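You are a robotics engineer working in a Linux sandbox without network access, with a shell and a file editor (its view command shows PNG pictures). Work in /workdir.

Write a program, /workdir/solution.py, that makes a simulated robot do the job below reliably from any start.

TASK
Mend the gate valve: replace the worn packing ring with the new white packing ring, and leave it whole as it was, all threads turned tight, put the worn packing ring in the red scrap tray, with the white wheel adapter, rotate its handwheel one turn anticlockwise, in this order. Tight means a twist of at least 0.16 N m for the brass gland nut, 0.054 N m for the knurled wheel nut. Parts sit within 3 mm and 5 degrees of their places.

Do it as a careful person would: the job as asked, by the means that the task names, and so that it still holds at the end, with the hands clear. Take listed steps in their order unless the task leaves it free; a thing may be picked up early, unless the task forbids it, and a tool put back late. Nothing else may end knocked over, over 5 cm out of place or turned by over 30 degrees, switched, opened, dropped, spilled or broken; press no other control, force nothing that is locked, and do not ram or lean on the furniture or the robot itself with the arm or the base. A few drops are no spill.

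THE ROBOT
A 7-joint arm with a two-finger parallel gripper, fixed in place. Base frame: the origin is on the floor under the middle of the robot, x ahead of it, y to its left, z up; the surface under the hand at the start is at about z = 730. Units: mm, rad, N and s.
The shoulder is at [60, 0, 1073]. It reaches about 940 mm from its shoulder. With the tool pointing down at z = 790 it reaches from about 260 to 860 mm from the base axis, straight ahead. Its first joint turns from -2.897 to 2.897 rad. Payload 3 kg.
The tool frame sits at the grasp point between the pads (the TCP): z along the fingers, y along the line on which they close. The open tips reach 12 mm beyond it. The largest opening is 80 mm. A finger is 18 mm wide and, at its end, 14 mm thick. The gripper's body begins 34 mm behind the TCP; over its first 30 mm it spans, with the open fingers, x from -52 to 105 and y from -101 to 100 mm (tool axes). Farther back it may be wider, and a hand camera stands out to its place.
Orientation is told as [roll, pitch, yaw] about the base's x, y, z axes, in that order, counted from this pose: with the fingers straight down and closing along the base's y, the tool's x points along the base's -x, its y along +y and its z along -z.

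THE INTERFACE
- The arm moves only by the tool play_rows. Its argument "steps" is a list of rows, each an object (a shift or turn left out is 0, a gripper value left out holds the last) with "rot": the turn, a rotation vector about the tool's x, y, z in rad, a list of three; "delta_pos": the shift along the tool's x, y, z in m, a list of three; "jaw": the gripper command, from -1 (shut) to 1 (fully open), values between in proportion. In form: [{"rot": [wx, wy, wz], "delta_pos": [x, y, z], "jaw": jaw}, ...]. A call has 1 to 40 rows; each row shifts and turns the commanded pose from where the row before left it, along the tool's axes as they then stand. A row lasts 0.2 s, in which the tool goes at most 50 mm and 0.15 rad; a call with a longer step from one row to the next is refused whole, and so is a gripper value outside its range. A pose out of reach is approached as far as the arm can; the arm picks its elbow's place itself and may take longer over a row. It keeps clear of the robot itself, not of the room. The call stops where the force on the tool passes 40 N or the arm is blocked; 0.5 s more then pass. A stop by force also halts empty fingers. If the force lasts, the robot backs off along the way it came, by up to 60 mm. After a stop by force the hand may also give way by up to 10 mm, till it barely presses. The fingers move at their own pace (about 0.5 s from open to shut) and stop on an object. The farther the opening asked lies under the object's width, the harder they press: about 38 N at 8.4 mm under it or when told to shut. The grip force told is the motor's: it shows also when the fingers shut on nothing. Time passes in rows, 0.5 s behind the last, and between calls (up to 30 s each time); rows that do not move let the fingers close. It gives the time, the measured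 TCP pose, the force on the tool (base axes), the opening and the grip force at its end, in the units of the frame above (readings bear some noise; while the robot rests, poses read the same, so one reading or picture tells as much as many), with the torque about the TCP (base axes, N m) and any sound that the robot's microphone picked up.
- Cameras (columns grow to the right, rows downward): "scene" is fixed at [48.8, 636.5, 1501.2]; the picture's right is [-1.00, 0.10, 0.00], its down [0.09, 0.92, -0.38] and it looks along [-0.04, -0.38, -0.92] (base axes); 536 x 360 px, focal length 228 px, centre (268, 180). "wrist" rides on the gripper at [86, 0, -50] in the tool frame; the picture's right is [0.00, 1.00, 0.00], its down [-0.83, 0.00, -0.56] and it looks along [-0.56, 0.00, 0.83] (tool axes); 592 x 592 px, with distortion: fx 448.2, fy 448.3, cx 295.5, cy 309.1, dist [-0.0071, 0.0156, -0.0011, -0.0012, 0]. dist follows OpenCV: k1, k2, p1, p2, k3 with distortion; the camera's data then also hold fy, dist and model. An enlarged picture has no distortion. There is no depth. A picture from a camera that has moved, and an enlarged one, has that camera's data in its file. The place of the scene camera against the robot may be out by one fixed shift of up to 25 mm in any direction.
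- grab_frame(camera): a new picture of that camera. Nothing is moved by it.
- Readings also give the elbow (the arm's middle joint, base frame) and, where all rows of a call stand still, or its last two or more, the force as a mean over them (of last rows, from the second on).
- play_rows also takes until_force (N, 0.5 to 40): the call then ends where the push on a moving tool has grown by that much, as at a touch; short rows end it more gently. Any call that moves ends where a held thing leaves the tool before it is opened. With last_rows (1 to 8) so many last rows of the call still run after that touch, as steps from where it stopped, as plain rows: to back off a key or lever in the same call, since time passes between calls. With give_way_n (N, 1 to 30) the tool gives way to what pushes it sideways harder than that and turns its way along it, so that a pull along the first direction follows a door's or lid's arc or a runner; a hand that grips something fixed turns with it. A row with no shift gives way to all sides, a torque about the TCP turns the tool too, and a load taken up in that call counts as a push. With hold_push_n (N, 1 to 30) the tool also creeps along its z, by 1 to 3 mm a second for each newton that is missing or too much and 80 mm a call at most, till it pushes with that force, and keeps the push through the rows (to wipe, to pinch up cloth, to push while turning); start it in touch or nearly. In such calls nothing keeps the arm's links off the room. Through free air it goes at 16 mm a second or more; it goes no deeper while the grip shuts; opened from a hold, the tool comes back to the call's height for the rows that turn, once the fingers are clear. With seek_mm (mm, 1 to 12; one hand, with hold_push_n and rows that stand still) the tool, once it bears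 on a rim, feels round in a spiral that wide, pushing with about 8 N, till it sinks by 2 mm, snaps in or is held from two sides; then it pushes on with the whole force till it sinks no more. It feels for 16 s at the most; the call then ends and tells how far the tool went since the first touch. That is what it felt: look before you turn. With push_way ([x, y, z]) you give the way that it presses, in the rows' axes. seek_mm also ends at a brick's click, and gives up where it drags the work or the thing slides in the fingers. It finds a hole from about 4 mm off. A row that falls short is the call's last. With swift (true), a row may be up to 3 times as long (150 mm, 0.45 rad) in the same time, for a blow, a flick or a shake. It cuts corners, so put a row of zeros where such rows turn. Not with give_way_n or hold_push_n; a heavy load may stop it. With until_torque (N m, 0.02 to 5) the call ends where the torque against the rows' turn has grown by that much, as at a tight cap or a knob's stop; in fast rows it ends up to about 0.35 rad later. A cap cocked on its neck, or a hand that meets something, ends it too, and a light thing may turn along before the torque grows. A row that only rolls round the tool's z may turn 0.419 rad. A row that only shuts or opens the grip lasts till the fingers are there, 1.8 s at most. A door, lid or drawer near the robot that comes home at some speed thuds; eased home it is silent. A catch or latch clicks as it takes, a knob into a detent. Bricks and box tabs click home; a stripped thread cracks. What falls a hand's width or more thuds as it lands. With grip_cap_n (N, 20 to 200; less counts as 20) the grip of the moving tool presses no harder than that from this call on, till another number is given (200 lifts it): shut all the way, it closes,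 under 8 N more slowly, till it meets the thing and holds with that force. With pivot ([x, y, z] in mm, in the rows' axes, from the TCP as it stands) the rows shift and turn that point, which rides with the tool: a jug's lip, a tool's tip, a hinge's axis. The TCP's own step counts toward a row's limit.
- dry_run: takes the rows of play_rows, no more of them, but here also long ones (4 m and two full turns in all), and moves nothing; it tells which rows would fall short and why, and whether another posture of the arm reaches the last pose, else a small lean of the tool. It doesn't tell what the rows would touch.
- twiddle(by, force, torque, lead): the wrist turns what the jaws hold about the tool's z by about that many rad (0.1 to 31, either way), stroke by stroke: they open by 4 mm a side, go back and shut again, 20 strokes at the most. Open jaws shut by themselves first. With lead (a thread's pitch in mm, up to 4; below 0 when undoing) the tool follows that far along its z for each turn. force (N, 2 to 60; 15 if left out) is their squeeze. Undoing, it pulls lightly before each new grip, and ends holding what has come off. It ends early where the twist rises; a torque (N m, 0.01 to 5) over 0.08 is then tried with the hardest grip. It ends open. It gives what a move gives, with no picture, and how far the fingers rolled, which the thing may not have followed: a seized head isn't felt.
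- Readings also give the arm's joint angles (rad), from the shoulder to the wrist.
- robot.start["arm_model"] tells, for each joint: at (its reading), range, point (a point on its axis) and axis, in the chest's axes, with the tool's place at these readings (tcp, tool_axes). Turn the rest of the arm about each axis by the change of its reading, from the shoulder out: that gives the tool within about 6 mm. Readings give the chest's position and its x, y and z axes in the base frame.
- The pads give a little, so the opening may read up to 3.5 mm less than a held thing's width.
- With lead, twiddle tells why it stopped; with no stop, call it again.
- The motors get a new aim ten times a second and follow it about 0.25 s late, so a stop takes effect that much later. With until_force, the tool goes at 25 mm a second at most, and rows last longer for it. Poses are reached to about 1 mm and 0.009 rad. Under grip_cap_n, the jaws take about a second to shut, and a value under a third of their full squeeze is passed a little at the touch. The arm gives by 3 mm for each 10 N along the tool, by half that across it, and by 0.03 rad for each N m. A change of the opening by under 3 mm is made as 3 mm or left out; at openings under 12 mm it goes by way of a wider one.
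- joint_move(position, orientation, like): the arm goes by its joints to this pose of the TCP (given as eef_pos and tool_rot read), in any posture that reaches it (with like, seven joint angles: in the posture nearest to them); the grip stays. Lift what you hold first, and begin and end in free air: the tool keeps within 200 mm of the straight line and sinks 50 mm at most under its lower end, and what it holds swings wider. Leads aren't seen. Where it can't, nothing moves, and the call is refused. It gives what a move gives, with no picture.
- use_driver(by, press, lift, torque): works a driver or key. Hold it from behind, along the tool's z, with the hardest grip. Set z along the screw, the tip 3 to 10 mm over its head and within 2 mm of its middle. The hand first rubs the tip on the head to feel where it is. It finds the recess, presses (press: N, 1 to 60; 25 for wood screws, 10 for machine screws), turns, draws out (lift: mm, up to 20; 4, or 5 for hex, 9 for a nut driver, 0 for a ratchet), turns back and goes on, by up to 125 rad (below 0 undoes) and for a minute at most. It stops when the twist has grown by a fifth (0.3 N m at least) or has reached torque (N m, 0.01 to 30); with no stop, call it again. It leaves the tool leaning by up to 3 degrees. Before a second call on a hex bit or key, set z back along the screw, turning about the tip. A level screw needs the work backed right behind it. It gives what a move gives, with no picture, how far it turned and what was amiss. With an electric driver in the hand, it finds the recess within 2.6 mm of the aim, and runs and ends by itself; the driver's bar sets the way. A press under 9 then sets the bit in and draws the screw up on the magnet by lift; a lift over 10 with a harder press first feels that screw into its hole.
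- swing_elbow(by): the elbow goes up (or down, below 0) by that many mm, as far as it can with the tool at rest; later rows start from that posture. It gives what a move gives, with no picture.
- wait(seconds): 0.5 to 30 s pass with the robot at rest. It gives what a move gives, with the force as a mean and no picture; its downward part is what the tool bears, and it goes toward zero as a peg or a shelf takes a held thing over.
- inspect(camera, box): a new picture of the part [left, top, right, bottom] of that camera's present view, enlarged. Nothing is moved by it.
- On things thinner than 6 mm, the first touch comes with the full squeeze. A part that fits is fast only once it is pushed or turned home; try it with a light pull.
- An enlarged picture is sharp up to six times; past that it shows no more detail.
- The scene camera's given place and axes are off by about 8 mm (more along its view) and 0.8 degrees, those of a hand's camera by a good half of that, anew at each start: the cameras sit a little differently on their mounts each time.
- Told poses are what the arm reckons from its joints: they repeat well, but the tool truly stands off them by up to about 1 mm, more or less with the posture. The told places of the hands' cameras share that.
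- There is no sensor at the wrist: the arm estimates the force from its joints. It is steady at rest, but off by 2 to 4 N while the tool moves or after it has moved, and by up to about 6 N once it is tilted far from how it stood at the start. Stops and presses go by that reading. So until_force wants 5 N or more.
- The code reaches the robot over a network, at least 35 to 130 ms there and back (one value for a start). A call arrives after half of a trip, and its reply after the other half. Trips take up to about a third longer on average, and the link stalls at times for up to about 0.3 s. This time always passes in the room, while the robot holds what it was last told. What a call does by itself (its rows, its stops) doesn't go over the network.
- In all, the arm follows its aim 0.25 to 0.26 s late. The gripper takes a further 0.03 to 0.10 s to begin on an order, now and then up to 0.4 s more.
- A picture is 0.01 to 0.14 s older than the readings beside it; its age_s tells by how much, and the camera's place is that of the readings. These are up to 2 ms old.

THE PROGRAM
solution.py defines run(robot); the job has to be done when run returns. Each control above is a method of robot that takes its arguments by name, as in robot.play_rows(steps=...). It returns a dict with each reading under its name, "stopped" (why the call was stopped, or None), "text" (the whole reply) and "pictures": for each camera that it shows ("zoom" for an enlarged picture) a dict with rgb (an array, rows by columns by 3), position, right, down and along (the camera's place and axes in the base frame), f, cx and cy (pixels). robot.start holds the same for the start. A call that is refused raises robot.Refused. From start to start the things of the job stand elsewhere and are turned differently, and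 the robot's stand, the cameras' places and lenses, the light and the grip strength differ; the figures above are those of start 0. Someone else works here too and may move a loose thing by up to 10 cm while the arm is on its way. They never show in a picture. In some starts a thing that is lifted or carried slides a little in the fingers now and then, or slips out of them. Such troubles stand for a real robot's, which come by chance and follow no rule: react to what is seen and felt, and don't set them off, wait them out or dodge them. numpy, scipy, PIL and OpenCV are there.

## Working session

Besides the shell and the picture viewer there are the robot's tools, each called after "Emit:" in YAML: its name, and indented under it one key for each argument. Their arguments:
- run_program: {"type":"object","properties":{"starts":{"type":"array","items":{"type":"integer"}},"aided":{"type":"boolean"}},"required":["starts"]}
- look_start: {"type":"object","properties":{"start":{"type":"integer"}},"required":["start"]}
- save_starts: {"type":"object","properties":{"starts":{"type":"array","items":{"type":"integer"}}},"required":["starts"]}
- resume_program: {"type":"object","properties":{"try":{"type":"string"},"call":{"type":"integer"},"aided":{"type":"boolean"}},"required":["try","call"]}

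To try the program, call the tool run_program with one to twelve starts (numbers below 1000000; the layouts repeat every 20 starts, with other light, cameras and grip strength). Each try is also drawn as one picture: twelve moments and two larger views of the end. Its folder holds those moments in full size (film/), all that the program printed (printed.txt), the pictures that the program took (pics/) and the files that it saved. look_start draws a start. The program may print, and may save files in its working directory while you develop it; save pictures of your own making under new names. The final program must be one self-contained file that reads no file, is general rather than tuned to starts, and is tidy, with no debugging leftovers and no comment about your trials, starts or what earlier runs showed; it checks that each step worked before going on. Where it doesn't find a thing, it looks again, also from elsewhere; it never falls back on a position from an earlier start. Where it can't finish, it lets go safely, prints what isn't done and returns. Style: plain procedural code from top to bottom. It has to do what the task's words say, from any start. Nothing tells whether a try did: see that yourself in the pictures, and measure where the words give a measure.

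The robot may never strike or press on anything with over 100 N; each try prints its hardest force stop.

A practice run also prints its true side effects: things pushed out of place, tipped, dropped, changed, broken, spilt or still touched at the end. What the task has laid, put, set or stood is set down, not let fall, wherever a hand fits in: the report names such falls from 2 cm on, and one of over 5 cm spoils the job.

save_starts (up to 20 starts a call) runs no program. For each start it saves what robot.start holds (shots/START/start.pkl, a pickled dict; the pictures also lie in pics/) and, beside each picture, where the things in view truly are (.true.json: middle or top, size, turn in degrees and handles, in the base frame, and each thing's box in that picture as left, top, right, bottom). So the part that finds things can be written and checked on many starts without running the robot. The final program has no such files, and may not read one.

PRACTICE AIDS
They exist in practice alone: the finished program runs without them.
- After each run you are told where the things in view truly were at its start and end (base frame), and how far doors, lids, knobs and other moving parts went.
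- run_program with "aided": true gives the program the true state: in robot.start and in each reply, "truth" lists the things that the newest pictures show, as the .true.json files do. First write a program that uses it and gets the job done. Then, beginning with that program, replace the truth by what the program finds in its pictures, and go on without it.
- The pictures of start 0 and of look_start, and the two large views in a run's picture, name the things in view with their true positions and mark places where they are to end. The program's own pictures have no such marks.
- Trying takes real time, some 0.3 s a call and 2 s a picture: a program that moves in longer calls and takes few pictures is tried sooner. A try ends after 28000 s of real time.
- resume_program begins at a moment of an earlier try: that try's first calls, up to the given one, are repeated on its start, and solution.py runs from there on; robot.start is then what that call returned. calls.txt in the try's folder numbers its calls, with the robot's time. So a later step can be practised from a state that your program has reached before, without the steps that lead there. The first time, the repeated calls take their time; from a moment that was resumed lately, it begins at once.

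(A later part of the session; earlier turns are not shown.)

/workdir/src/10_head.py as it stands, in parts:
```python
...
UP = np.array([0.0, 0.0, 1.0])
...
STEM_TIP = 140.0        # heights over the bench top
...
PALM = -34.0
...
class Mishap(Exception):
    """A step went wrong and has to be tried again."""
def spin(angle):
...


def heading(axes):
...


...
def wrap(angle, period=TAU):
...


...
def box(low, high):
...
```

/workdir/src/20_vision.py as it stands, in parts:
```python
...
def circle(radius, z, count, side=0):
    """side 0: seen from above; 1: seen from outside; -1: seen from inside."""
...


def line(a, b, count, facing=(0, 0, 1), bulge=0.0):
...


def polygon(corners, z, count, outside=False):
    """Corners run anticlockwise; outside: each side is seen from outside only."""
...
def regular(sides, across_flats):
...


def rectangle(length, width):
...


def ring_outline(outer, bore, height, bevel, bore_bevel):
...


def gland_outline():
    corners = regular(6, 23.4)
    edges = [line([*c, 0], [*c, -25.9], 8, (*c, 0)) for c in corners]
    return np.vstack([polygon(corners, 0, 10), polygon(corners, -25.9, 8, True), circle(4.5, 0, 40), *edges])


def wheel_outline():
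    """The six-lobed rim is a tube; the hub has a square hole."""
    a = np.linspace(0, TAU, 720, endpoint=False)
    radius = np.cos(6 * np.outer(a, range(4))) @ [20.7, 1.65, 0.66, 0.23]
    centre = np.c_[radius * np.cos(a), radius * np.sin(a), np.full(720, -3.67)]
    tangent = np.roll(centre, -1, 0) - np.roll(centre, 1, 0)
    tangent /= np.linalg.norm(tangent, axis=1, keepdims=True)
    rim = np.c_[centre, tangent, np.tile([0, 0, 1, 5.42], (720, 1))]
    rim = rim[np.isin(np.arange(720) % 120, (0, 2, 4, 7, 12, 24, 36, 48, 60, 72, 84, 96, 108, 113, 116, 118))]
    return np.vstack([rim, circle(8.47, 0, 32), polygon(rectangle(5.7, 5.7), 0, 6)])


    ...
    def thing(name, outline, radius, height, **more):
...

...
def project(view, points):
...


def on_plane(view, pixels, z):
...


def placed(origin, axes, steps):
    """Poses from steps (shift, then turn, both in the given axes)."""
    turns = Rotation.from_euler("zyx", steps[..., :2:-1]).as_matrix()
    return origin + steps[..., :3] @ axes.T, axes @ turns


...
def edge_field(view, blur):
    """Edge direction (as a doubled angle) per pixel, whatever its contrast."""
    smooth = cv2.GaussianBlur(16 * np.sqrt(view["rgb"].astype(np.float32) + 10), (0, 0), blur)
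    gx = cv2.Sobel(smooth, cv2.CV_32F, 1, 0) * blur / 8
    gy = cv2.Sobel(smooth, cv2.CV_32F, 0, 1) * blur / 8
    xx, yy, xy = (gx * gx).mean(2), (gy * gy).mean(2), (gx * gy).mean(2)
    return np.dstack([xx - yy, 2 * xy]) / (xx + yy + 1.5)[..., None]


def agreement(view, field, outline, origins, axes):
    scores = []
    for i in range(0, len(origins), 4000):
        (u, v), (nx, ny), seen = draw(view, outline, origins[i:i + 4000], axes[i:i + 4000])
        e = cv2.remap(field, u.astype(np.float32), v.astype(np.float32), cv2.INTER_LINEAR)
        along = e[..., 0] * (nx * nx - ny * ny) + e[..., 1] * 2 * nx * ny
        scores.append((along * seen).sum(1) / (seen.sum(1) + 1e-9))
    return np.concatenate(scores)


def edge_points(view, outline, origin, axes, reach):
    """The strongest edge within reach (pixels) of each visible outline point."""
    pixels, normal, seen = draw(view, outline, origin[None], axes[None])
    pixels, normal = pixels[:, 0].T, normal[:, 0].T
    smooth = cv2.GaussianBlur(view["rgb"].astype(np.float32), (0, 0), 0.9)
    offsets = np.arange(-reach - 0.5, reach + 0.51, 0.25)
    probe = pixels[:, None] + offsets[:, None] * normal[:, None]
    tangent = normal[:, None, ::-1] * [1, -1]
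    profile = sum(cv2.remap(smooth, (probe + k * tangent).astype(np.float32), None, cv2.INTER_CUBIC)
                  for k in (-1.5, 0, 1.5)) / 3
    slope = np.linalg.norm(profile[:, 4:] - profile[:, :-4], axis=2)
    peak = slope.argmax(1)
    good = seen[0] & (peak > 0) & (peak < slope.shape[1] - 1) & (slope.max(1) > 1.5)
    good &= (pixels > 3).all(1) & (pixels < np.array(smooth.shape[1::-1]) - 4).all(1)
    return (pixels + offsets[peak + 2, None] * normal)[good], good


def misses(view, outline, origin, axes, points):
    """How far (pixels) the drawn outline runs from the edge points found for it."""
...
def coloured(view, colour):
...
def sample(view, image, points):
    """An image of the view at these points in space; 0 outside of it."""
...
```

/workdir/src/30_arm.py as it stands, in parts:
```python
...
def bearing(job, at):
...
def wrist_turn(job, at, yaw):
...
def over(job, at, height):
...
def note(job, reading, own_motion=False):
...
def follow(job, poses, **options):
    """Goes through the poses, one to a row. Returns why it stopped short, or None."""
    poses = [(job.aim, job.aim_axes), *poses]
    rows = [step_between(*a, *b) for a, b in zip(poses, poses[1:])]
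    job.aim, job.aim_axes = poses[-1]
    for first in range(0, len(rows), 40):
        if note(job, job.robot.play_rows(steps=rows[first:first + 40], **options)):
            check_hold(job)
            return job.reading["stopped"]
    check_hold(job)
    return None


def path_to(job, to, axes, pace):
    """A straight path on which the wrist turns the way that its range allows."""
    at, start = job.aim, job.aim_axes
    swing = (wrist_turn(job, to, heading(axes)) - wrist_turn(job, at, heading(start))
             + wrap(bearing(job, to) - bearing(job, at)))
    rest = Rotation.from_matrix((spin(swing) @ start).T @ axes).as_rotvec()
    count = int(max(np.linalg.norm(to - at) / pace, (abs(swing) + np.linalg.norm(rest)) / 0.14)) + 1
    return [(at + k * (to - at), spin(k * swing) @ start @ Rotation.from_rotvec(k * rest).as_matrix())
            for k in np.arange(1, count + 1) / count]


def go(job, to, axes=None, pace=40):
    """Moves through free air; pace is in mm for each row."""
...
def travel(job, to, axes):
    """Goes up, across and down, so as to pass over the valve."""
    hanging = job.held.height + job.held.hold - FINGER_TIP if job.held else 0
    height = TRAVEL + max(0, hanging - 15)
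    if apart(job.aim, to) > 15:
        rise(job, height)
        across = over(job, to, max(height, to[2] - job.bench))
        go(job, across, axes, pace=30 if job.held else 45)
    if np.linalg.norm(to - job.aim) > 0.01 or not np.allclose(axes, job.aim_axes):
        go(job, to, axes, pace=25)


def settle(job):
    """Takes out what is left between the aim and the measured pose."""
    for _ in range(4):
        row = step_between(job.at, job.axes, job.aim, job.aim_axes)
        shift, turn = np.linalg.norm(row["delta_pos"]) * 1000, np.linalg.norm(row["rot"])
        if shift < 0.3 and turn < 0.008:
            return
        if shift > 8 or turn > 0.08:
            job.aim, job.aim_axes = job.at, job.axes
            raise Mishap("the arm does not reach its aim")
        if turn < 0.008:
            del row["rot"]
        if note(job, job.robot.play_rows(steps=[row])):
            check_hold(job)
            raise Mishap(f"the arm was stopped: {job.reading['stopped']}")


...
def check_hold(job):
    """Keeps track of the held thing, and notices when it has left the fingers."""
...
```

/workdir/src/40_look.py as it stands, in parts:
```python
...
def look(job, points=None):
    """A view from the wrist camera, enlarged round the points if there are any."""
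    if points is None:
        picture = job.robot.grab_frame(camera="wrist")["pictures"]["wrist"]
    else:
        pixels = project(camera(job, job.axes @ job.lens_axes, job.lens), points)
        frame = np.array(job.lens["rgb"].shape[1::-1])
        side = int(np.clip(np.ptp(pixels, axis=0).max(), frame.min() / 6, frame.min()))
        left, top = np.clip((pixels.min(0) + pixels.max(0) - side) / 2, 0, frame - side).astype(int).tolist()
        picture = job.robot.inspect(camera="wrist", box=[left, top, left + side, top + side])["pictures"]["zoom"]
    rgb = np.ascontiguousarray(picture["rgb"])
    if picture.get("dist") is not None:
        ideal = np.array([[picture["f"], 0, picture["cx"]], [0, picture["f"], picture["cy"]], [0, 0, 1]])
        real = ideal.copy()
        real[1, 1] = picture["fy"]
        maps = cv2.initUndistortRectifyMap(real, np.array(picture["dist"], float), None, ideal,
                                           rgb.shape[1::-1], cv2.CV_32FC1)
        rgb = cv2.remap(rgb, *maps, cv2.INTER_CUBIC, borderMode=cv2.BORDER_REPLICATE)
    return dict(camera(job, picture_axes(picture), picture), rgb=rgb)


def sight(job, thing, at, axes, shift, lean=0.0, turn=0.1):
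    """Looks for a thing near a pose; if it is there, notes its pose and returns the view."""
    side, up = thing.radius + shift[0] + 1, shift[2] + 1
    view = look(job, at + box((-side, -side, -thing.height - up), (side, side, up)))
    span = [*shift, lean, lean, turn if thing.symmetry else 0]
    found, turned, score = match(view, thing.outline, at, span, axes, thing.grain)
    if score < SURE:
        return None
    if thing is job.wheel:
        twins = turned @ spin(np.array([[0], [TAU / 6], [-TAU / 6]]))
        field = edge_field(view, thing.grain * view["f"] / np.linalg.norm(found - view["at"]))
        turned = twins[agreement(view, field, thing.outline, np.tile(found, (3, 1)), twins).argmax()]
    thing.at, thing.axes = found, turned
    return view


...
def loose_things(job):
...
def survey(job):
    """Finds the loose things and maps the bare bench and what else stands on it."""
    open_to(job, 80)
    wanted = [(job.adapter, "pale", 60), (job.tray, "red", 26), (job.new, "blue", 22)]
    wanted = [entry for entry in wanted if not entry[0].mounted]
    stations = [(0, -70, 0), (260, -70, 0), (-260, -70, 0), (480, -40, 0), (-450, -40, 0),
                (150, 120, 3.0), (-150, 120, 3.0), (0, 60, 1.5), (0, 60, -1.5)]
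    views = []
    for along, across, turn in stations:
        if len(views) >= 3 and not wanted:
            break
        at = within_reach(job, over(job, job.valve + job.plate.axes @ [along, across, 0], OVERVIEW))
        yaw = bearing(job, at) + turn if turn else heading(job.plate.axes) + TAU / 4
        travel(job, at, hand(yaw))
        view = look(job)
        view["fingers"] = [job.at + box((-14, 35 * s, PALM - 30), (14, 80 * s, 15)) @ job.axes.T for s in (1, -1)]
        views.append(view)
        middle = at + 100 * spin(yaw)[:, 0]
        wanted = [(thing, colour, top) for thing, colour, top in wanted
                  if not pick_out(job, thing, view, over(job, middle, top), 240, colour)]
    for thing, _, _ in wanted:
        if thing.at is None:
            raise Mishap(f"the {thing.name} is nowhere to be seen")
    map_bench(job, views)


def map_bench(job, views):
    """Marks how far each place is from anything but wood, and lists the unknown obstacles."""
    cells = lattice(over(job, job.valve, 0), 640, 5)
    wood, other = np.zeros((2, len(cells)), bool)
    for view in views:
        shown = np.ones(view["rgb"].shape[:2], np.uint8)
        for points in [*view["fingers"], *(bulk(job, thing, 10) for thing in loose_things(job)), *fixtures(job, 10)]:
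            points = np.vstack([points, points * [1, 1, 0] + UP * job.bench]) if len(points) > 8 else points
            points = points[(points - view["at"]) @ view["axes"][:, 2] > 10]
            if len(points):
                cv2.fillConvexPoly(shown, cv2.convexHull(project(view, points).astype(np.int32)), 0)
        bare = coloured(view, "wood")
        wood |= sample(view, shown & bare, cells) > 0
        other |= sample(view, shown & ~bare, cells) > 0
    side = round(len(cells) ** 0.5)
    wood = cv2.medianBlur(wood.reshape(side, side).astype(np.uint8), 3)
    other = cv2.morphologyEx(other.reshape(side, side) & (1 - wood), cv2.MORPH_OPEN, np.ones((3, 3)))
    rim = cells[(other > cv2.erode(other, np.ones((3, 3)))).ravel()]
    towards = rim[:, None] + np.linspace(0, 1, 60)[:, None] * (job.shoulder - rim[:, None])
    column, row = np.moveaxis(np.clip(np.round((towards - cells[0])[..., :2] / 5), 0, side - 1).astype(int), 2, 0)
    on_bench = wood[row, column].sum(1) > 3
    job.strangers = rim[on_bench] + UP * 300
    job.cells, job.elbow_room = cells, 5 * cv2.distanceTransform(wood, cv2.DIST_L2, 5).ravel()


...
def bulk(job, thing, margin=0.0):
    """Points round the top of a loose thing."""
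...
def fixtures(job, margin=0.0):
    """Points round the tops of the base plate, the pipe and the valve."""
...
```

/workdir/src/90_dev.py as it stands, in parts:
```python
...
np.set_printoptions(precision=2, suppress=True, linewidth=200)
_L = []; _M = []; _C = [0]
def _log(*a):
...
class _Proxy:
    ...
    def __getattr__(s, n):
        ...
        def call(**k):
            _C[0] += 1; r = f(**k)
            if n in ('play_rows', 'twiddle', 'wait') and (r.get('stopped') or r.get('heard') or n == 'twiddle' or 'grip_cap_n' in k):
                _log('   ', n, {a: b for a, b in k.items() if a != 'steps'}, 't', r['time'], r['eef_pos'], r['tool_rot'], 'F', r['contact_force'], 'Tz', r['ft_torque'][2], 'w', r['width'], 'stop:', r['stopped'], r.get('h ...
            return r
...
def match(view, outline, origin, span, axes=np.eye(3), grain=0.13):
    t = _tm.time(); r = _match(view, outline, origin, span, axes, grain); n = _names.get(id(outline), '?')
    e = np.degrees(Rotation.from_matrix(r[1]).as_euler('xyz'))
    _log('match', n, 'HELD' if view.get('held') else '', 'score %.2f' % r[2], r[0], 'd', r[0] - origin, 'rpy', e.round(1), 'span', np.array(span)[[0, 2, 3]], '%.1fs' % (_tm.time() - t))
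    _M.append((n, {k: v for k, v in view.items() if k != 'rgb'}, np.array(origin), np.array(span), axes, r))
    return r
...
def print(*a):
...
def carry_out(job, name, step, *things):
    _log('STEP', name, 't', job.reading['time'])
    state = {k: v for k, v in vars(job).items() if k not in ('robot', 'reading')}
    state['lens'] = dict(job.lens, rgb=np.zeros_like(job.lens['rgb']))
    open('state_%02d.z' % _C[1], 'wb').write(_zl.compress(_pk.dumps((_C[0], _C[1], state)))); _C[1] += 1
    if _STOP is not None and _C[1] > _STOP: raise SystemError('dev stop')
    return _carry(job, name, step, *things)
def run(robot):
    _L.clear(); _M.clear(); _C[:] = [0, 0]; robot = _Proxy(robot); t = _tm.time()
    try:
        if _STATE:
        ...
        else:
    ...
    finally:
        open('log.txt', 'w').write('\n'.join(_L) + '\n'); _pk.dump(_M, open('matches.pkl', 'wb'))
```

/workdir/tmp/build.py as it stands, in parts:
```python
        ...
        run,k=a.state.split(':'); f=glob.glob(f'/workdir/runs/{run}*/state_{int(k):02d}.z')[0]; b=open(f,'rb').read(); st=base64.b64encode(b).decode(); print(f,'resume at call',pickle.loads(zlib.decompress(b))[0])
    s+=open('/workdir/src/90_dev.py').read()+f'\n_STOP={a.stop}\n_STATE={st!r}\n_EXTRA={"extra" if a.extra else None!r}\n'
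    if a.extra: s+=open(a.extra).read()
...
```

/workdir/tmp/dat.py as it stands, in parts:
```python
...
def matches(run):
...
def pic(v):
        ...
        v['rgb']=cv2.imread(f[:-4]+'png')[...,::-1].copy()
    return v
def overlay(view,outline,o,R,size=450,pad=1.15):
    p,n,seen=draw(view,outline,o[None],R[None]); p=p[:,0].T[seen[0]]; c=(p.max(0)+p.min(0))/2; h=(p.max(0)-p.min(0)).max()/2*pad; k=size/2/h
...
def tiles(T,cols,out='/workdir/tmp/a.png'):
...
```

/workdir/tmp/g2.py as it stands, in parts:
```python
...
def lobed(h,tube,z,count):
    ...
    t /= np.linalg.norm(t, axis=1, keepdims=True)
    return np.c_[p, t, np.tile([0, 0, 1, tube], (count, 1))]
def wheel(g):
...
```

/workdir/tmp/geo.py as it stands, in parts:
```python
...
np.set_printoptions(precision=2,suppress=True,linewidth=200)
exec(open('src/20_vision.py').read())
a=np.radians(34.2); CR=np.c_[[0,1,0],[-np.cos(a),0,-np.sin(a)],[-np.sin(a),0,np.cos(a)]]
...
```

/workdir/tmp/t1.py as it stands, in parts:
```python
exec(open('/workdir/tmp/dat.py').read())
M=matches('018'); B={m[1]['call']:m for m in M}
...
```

View /workdir/tmp/a.png

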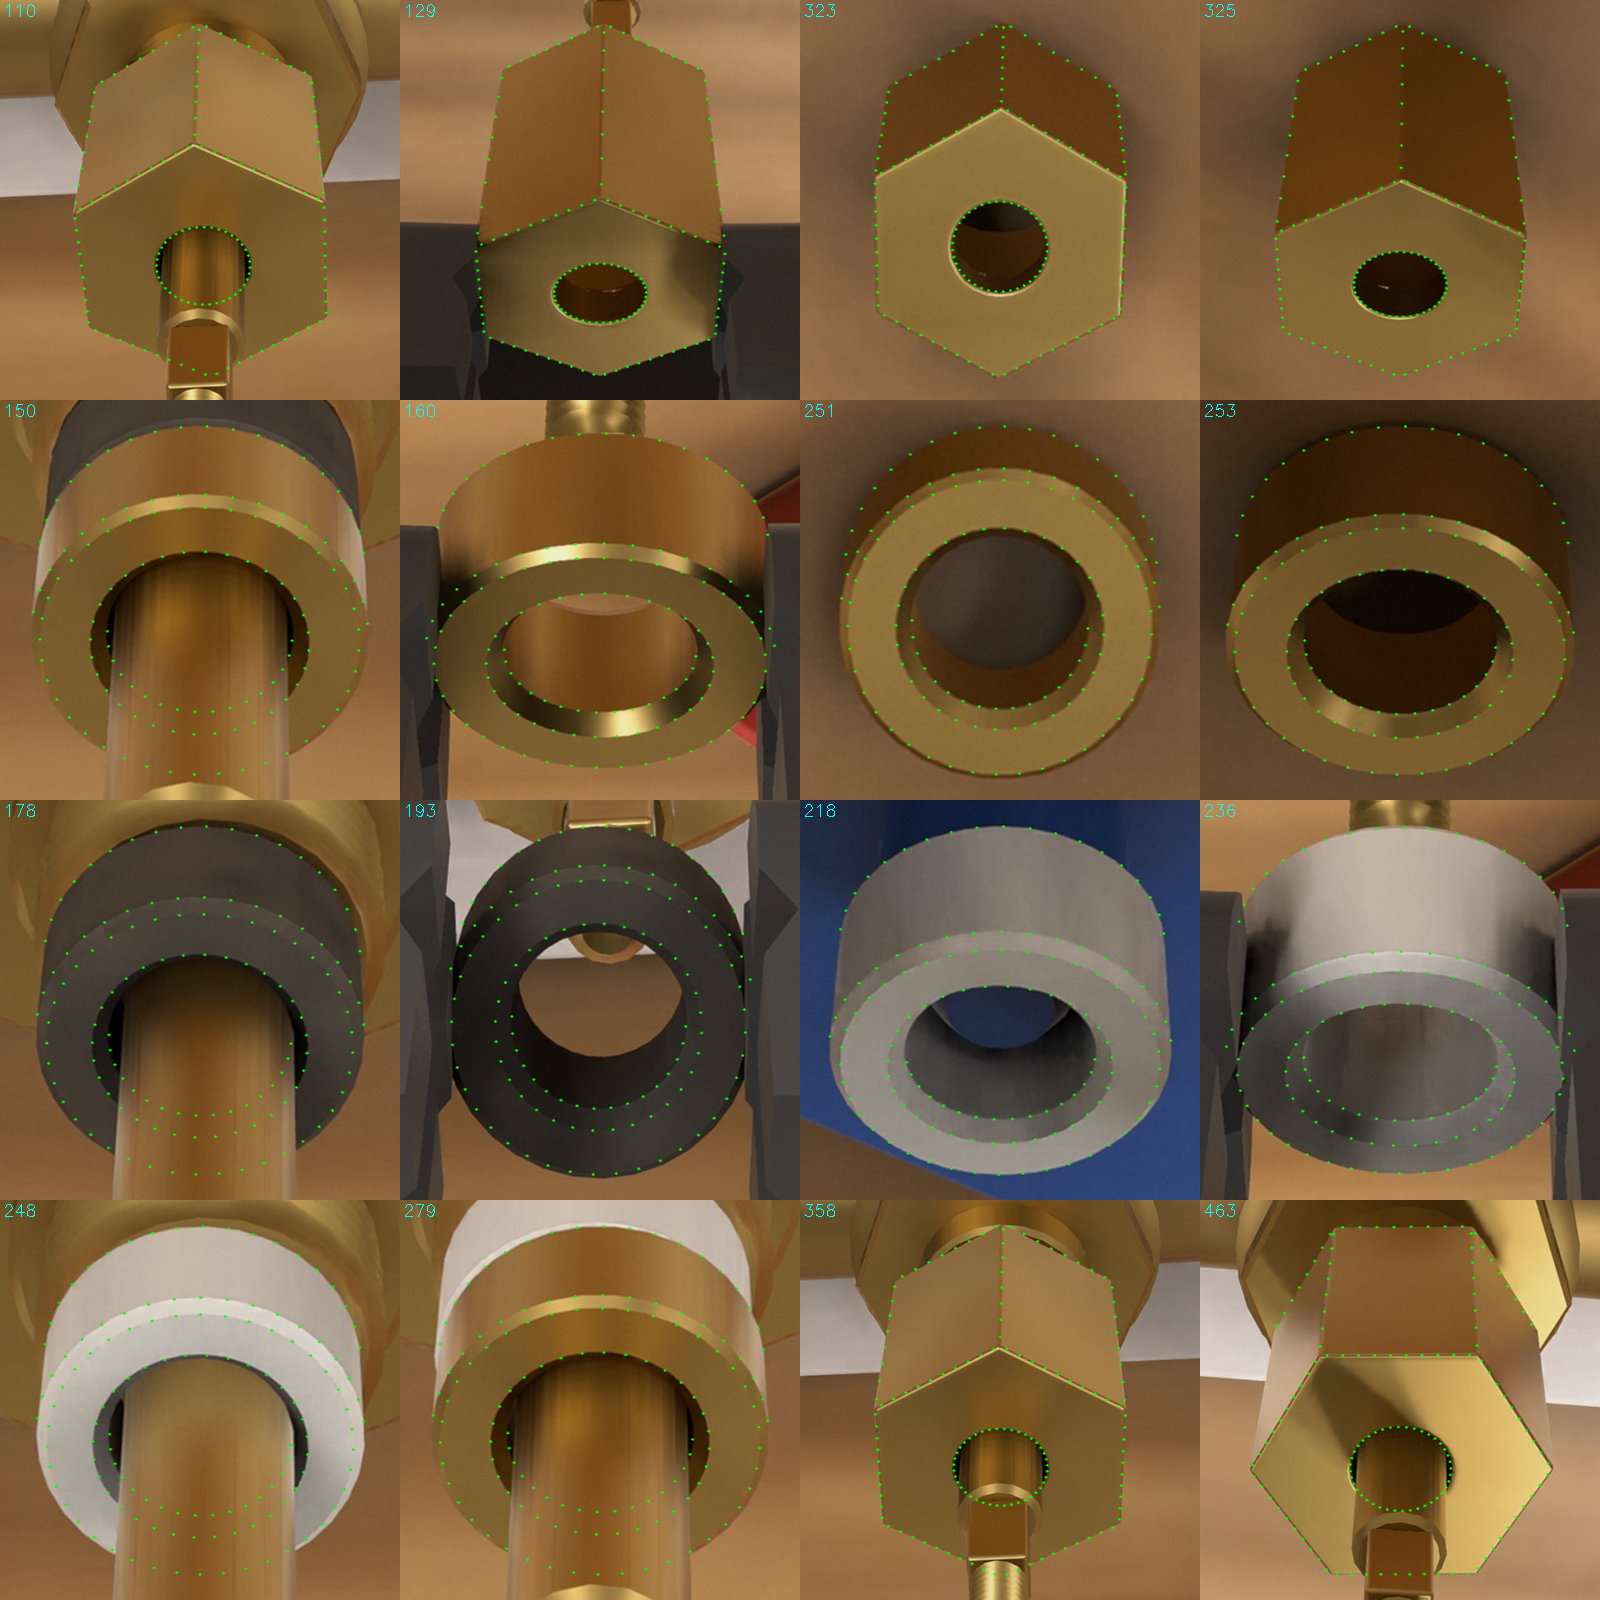

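```bash
cd /workdir; python3 - <<'E'
import re
def sub(f,a,b,n=1):
    s=open(f).read(); assert s.count(a)>=1,(f,a); open(f,'w').write(s.replace(a,b) if n==0 else s.replace(a,b,n))
V='src/20_vision.py'
s=open(V).read(); a=s.index('def gland_outline'); b=s.index('def wheel_outline')
s=s[:a]+'''def gland_outline(flats=24.0, bevel=0.3, height=26.0, hole=4.5):
    corners = regular(6, flats)
    edges = [line([*c, -bevel], [*c, bevel - height], 8, (*c, 0)) for c in corners * 0.997]
    return np.vstack([polygon(regular(6, flats - 2 * bevel), 0, 10), polygon(corners, -bevel, 8, True),
                      polygon(corners, bevel - height, 8, True), *edges,
                      circle(hole + bevel, 0, 32), circle(hole, -bevel, 32, -1)])


'''+s[b:]; open(V,'w').write(s)
sub(V,'''    return np.dstack([xx - yy, 2 * xy]) / (xx + yy + 1.5)[..., None]''','''    shown = view["shown"] / (xx + yy + 1.5)
    return np.dstack([(xx - yy) * shown, 2 * xy * shown, 1 - view["shown"]]).astype(np.float32)''')
sub(V,'''"""Edge direction (as a doubled angle) per pixel, whatever its contrast."""''','''"""Per pixel: the edge's direction (as a doubled angle) whatever its contrast, and 1 if hidden."""''')
sub(V,'''(seen.sum(1) + 1e-9))''','''((seen * (1 - e[..., 2])).sum(1) + 1))''')
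sub(V,'''    good &= (pixels > 3).all(1) & (pixels < np.array(smooth.shape[1::-1]) - 4).all(1)
''','''    good &= cv2.remap(view["shown"], probe.astype(np.float32), None, cv2.INTER_NEAREST).all(1)
''')
sub(V,'''def placed(origin''','''def hide(view, points):
    """Leaves out of the view whatever lies behind the hull of these points."""
    points = points[(points - view["at"]) @ view["axes"][:, 2] > 10]
    if len(points):
        cv2.fillConvexPoly(view["shown"], cv2.convexHull(project(view, points).astype(np.int32)), 0)


def placed(origin''')
L='src/40_look.py'
sub(L,'''picture), rgb=rgb)''','''picture), rgb=rgb, shown=np.ones(rgb.shape[:2], np.uint8))''')
sub(L,'''    span = [*shift, lean,''','''    if thing.mounted and at[2] < job.bench + STEM_TIP:
        girth = circle(2.4 if thing is job.wheel else 4.2, 0, 24)[:, :3]
        hide(view, np.vstack([at + girth, over(job, at, STEM_TIP) + 0.7 * girth]))
    span = [*shift, lean,''')
sub(L,'''        view["fingers"] = [job.at + box((-14, 35 * s, PALM - 30), (14, 80 * s, 15)) @ job.axes.T for s in (1, -1)]
''','''        for side in (1, -1):
            hide(view, job.at + box((-14, 35 * side, PALM - 30), (14, 80 * side, 15)) @ job.axes.T)
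''')
s=open(L).read(); a=s.index('        shown = np.ones(view'); b=s.index('    side = round(len(cells)')
s=s[:a]+'''        for points in [*(bulk(job, thing, 10) for thing in loose_things(job)), *fixtures(job, 10)]:
            hide(view, np.vstack([points, points * [1, 1, 0] + UP * job.bench]))
        bare = coloured(view, "wood")
        wood |= sample(view, view["shown"] & bare, cells) > 0
        other |= sample(view, view["shown"] & ~bare, cells) > 0
'''+s[b:]; open(L,'w').write(s)
A='src/30_arm.py'
sub(A,'''    for first in range(0, len(rows), 40):
        if note(job, job.robot.play_rows(steps=rows[first:first + 40], **options)):
            check_hold(job)
            return job.reading["stopped"]
    check_hold(job)
    return None
''','''    for first in range(0, len(rows), 40):
        stop = note(job, job.robot.play_rows(steps=rows[first:first + 40], **options))
        if stop:
            break
    check_hold(job)
    return stop
''')
sub(A,'''    swing = (wrist_turn(job, to, heading(axes)) - wrist_turn(job, at, heading(start))
             + wrap(bearing(job, to) - bearing(job, at)))
''','''    swing = wrap(heading(axes) - heading(start))
    if abs(swing) > 0.05:
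        joint = job.reading["joint angles"][6]
        now = wrap(heading(start) - bearing(job, at) + joint) - joint
        swing = wrist_turn(job, to, heading(axes)) - now + wrap(bearing(job, to) - bearing(job, at))
''')
sub(A,'''    if np.linalg.norm(to - job.aim) > 0.01 or not np.allclose(axes, job.aim_axes):
        go(job, to, axes, pace=25)
''','''        raise_elbow(job)
    if np.linalg.norm(to - job.aim) > 0.01 or not np.allclose(axes, job.aim_axes):
        go(job, to, axes, pace=25)


def raise_elbow(job):
    """Long turns of the wrist make the elbow wander sideways; this brings it back."""
    if abs((job.reading["elbow"] - job.shoulder) @ spin(bearing(job, job.at))[:, 1]) > 70:
        note(job, job.robot.swing_elbow(by=300), own_motion=True)
        check_hold(job)
''')
sub(A,'''        if note(job, job.robot.play_rows(steps=[row])):
            check_hold(job)
            raise Mishap(f"the arm was stopped: {job.reading['stopped']}")''','''        stop = note(job, job.robot.play_rows(steps=[row]))
        check_hold(job)
        if stop:
            raise Mishap(f"the arm was stopped: {stop}")''')
D='src/90_dev.py'
sub(D,"_C[0] += 1; r = f(**k)","_C[0] += 1; t = _tm.time(); r = f(**k); _T[n] = _T.get(n, 0) + _tm.time() - t")
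sub(D,"_L = [];","_T = {}; _L = [];")
sub(D,"if n in ('play_rows', 'twiddle', 'wait') and (r.get('stopped') or r.get('heard') or n == 'twiddle' or","if n in ('play_rows', 'twiddle', 'wait', 'swing_elbow') and (r.get('stopped') or r.get('heard') or n in ('twiddle', 'swing_elbow') or")
sub(D,"'stop:', r['stopped'], r.get('heard') or '', r.get('fingers rolled') or '')","r.get('heard') or '', r.get('fingers rolled') or '', r.get('strokes') or '', np.round(r['joint angles'], 1) if n != 'play_rows' else '', 'stop:', r['stopped'])")
sub(D,"_log('STEP', name, 't', job.reading['time'])","_log('STEP', name, 't', job.reading['time'], np.round(job.reading['joint angles'], 1))")
sub(D,"{k: v for k, v in view.items() if k != 'rgb'}","{k: v for k, v in view.items() if k not in ('rgb', 'shown')}")
sub(D,"        open('log.txt'","        _log({k: round(v) for k, v in _T.items()}); open('log.txt'")
sub('tmp/dat.py',"    return v\ndef overlay","    v.setdefault('shown',np.ones(v['rgb'].shape[:2],np.uint8))\n    return v\ndef overlay")
E
cat >> tmp/dat.py <<'E'
def fit(make,g0,obs,grain=.13,reaches=(.25,.2,.17),fixed=()):
    """obs: (view, origin, axes, sigma6) -- pose priors in mm / rad"""
    g=np.array(g0,float); P=[match(v,make(g),o,[2,2,2,*(np.array(sg[3:])>0)*.08],R,grain)[:2] for v,o,R,sg in obs]
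    for reach in reaches:
        E=[edge_points(o[0],make(g),*p,max(1.5,reach*o[0]['f']/np.linalg.norm(o[0]['at']-p[0]))) for o,p in zip(obs,P)]
        def poses(x): return [placed(*p,x[6*i:6*i+6]*np.r_[1,1,1,(np.array(o[3][3:])>0)*.1]) for i,(p,o) in enumerate(zip(P,obs))]
        w=np.ones(len(g))*.3; w[list(fixed)]=1000
        def res(x): 
            m=make(g+x[:len(g)]); ps=poses(x[len(g):]); return np.concatenate([misses(o[0],m[e[1]],*p,e[0]) for o,p,e in zip(obs,ps,E)]+[(p[0]-o[1])/o[3][:3]*2 for o,p in zip(obs,ps)]+[x[:len(g)]*w,x[len(g):]*.05])
        x=least_squares(res,np.zeros(len(g)+6*len(obs)),loss='soft_l1',f_scale=.8).x; P=poses(x[len(g):]); g=g+x[:len(g)]
    print('shape',np.round(g,3).tolist())
    for o in obs:
        r=match(o[0],make(g),o[1],[2,2,3,*(np.array(o[3][3:])>0)*.08],o[2],grain); print('   ',o[0]['call'],r[0]-o[1],'%.2f'%r[2])
    return g
def stem(v,at):
    g=circle(4.2,0,24)[:,:3]; hide(v,np.vstack([at+g,np.r_[at[:2],871]+.7*g])); return v
E
cat > tmp/t2.py <<'E'
exec(open('/workdir/tmp/dat.py').read())
M=matches('018'); B={m[1]['call']:m for m in M}; V=np.array([444.93,-19.53]); Z=731.04
def on(c,seat,t=0): at=np.r_[V,Z+seat]; return (stem(pic(B[c][1]),at),at,B[c][5][1],[.25,.25,.3,0,0,t])
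def be(c,h,t=0): v=pic(B[c][1]); return (v,on_plane(v,project(v,B[c][5][0]),Z+h),B[c][5][1],[3,3,.4,0,0,t])
def ha(c,t=0,sx=.3): v=pic(B[c][1]); p=B[c][5][0]; d=p-v['at']; f=d[:2]/np.linalg.norm(d[:2]); k=((v['tcp']-v['at'])[:2]@f)/(d[:2]@f); return (v,v['at']+d*k,B[c][5][1],[sx,sx,3,1,1,t])
fit(lambda g:ring_outline(*g),[7.8,4.3,7,.42,.75],[on(150,103),on(279,103),on(317,103),be(251,7),be(253,7),ha(160),ha(165),ha(271),ha(298)])
fit(lambda g:ring_outline(*g),[7.75,4.3,8,.56,.75],[on(178,96),on(248,96),be(216,22),be(218,22),ha(236)])
fit(lambda g:gland_outline(*g),[24,.3,26,4.5],[on(110,107,1),on(463,107,1),on(470,107,1),be(323,26,1),be(325,26,1),ha(129,1,5),ha(345,1,5)])
nut=lambda g:np.vstack([circle(g[0],0,48),circle(g[1],0,32),circle(g[2],-g[3],32,-1)])
o=[(pic(B[c][1]),np.r_[V,Z+143],np.eye(3),[.25,.25,.3,0,0,0]) for c in(25,39)]
fit(nut,[8.3,3.27,2.7,.58],o+[ha(56),ha(64)])
E
python3 tmp/t2.py
```

```text
shape [7.82, 4.302, 7.057, 0.419, 0.759]
    150 [-0.02 -0.27 -0.2 ] 0.82
    279 [-0.18 -0.47 -0.32] 0.80
    317 [-0.   -0.19 -0.27] 0.82
    251 [-0.    0.    0.01] 0.93
    253 [-0.25 -0.12  0.3 ] 0.89
    160 [ 0.03 -0.   -0.03] 0.78
    165 [ 0.07  0.03 -0.05] 0.84
    271 [ 0.33 -0.02 -0.24] 0.77
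    298 [-0.07  0.01  0.05] 0.81
shape [7.731, 4.294, 7.952, 0.552, 0.756]
    178 [-0.13 -0.83  0.11] 0.77
    248 [-0.05 -0.67 -0.24] 0.86
    216 [ 0.03  0.01 -0.1 ] 0.87
    218 [-0.3  -0.18  0.32] 0.91
    236 [ 0.97 -0.06 -0.71] 0.74
shape [23.743, 0.075, 26.138, 4.579]
    110 [-0.6   0.11  0.55] 0.88
    463 [-0.21 -0.87 -0.05] 0.89
    470 [-0.21 -1.15 -0.17] 0.89
    323 [0.06 0.03 0.  ] 0.91
    325 [ 0.13  0.11 -0.12] 0.87
    129 [ 0.72 -0.02  0.59] 0.90
    345 [ 0.36 -0.02 -0.2 ] 0.87
shape [8.336, 3.273, 2.748, 0.54]
    25 [ 0.38 -0.04  0.13] 0.77
    39 [ 0.17 -0.05 -0.07] 0.76
    56 [0.01 0.   0.  ] 0.94
    64 [ 0.    0.01 -0.01] 0.86
```

```bash
cd /workdir; python3 - <<'E'
s=open('src/20_vision.py').read()
s=s.replace("def wheel_outline():","def wheel_outline(waves=(20.7, 1.65, 0.66, 0.23), tube=5.42, z=-3.67, hub=8.47, square=5.7):").replace("@ [20.7, 1.65, 0.66, 0.23]","@ waves").replace("np.full(720, -3.67)","np.full(720, z)").replace("[0, 0, 1, 5.42]","[0, 0, 1, tube]").replace("circle(8.47, 0, 32), polygon(rectangle(5.7, 5.7), 0, 6)","circle(hub, 0, 40), polygon(rectangle(square, square), 0, 8)")
open('src/20_vision.py','w').write(s)
E
cat > tmp/t3.py <<'E'
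exec(open('/workdir/tmp/t2.py').read().split('fit(lambda')[0])
v=pic(B[73][1]); at=np.r_[V,Z+129]; g=circle(2.4,0,24)[:,:3]; hide(v,np.vstack([at+g,np.r_[V,871]+g]))
obs=[(v,at,B[73][5][1],[.2,.2,.3,0,0,1]),ha(88,1),ha(97,1)]
mk=lambda g:wheel_outline(g[:4],*g[4:])
g=fit(mk,[20.9,1.65,.66,.23,5.42,-3.67,8.5,5.8],obs,grain=.3,reaches=(.7,.5,.4,.3))
tiles([overlay(o[0],mk(g),*match(o[0],mk(g),o[1],[2,2,3,*(np.array(o[3][3:])>0)*.08],o[2],.3)[:2],size=600) for o in obs],3)
E
python3 tmp/t3.py
```

```text
shape [21.394, 1.717, 0.66, 0.228, 5.05, -3.594, 8.506, 5.845]
    73 [ 0.27  0.01 -0.11] 0.76
    88 [-0.18  0.11  0.15] 0.78
    97 [-0.13  0.36  0.26] 0.79
```

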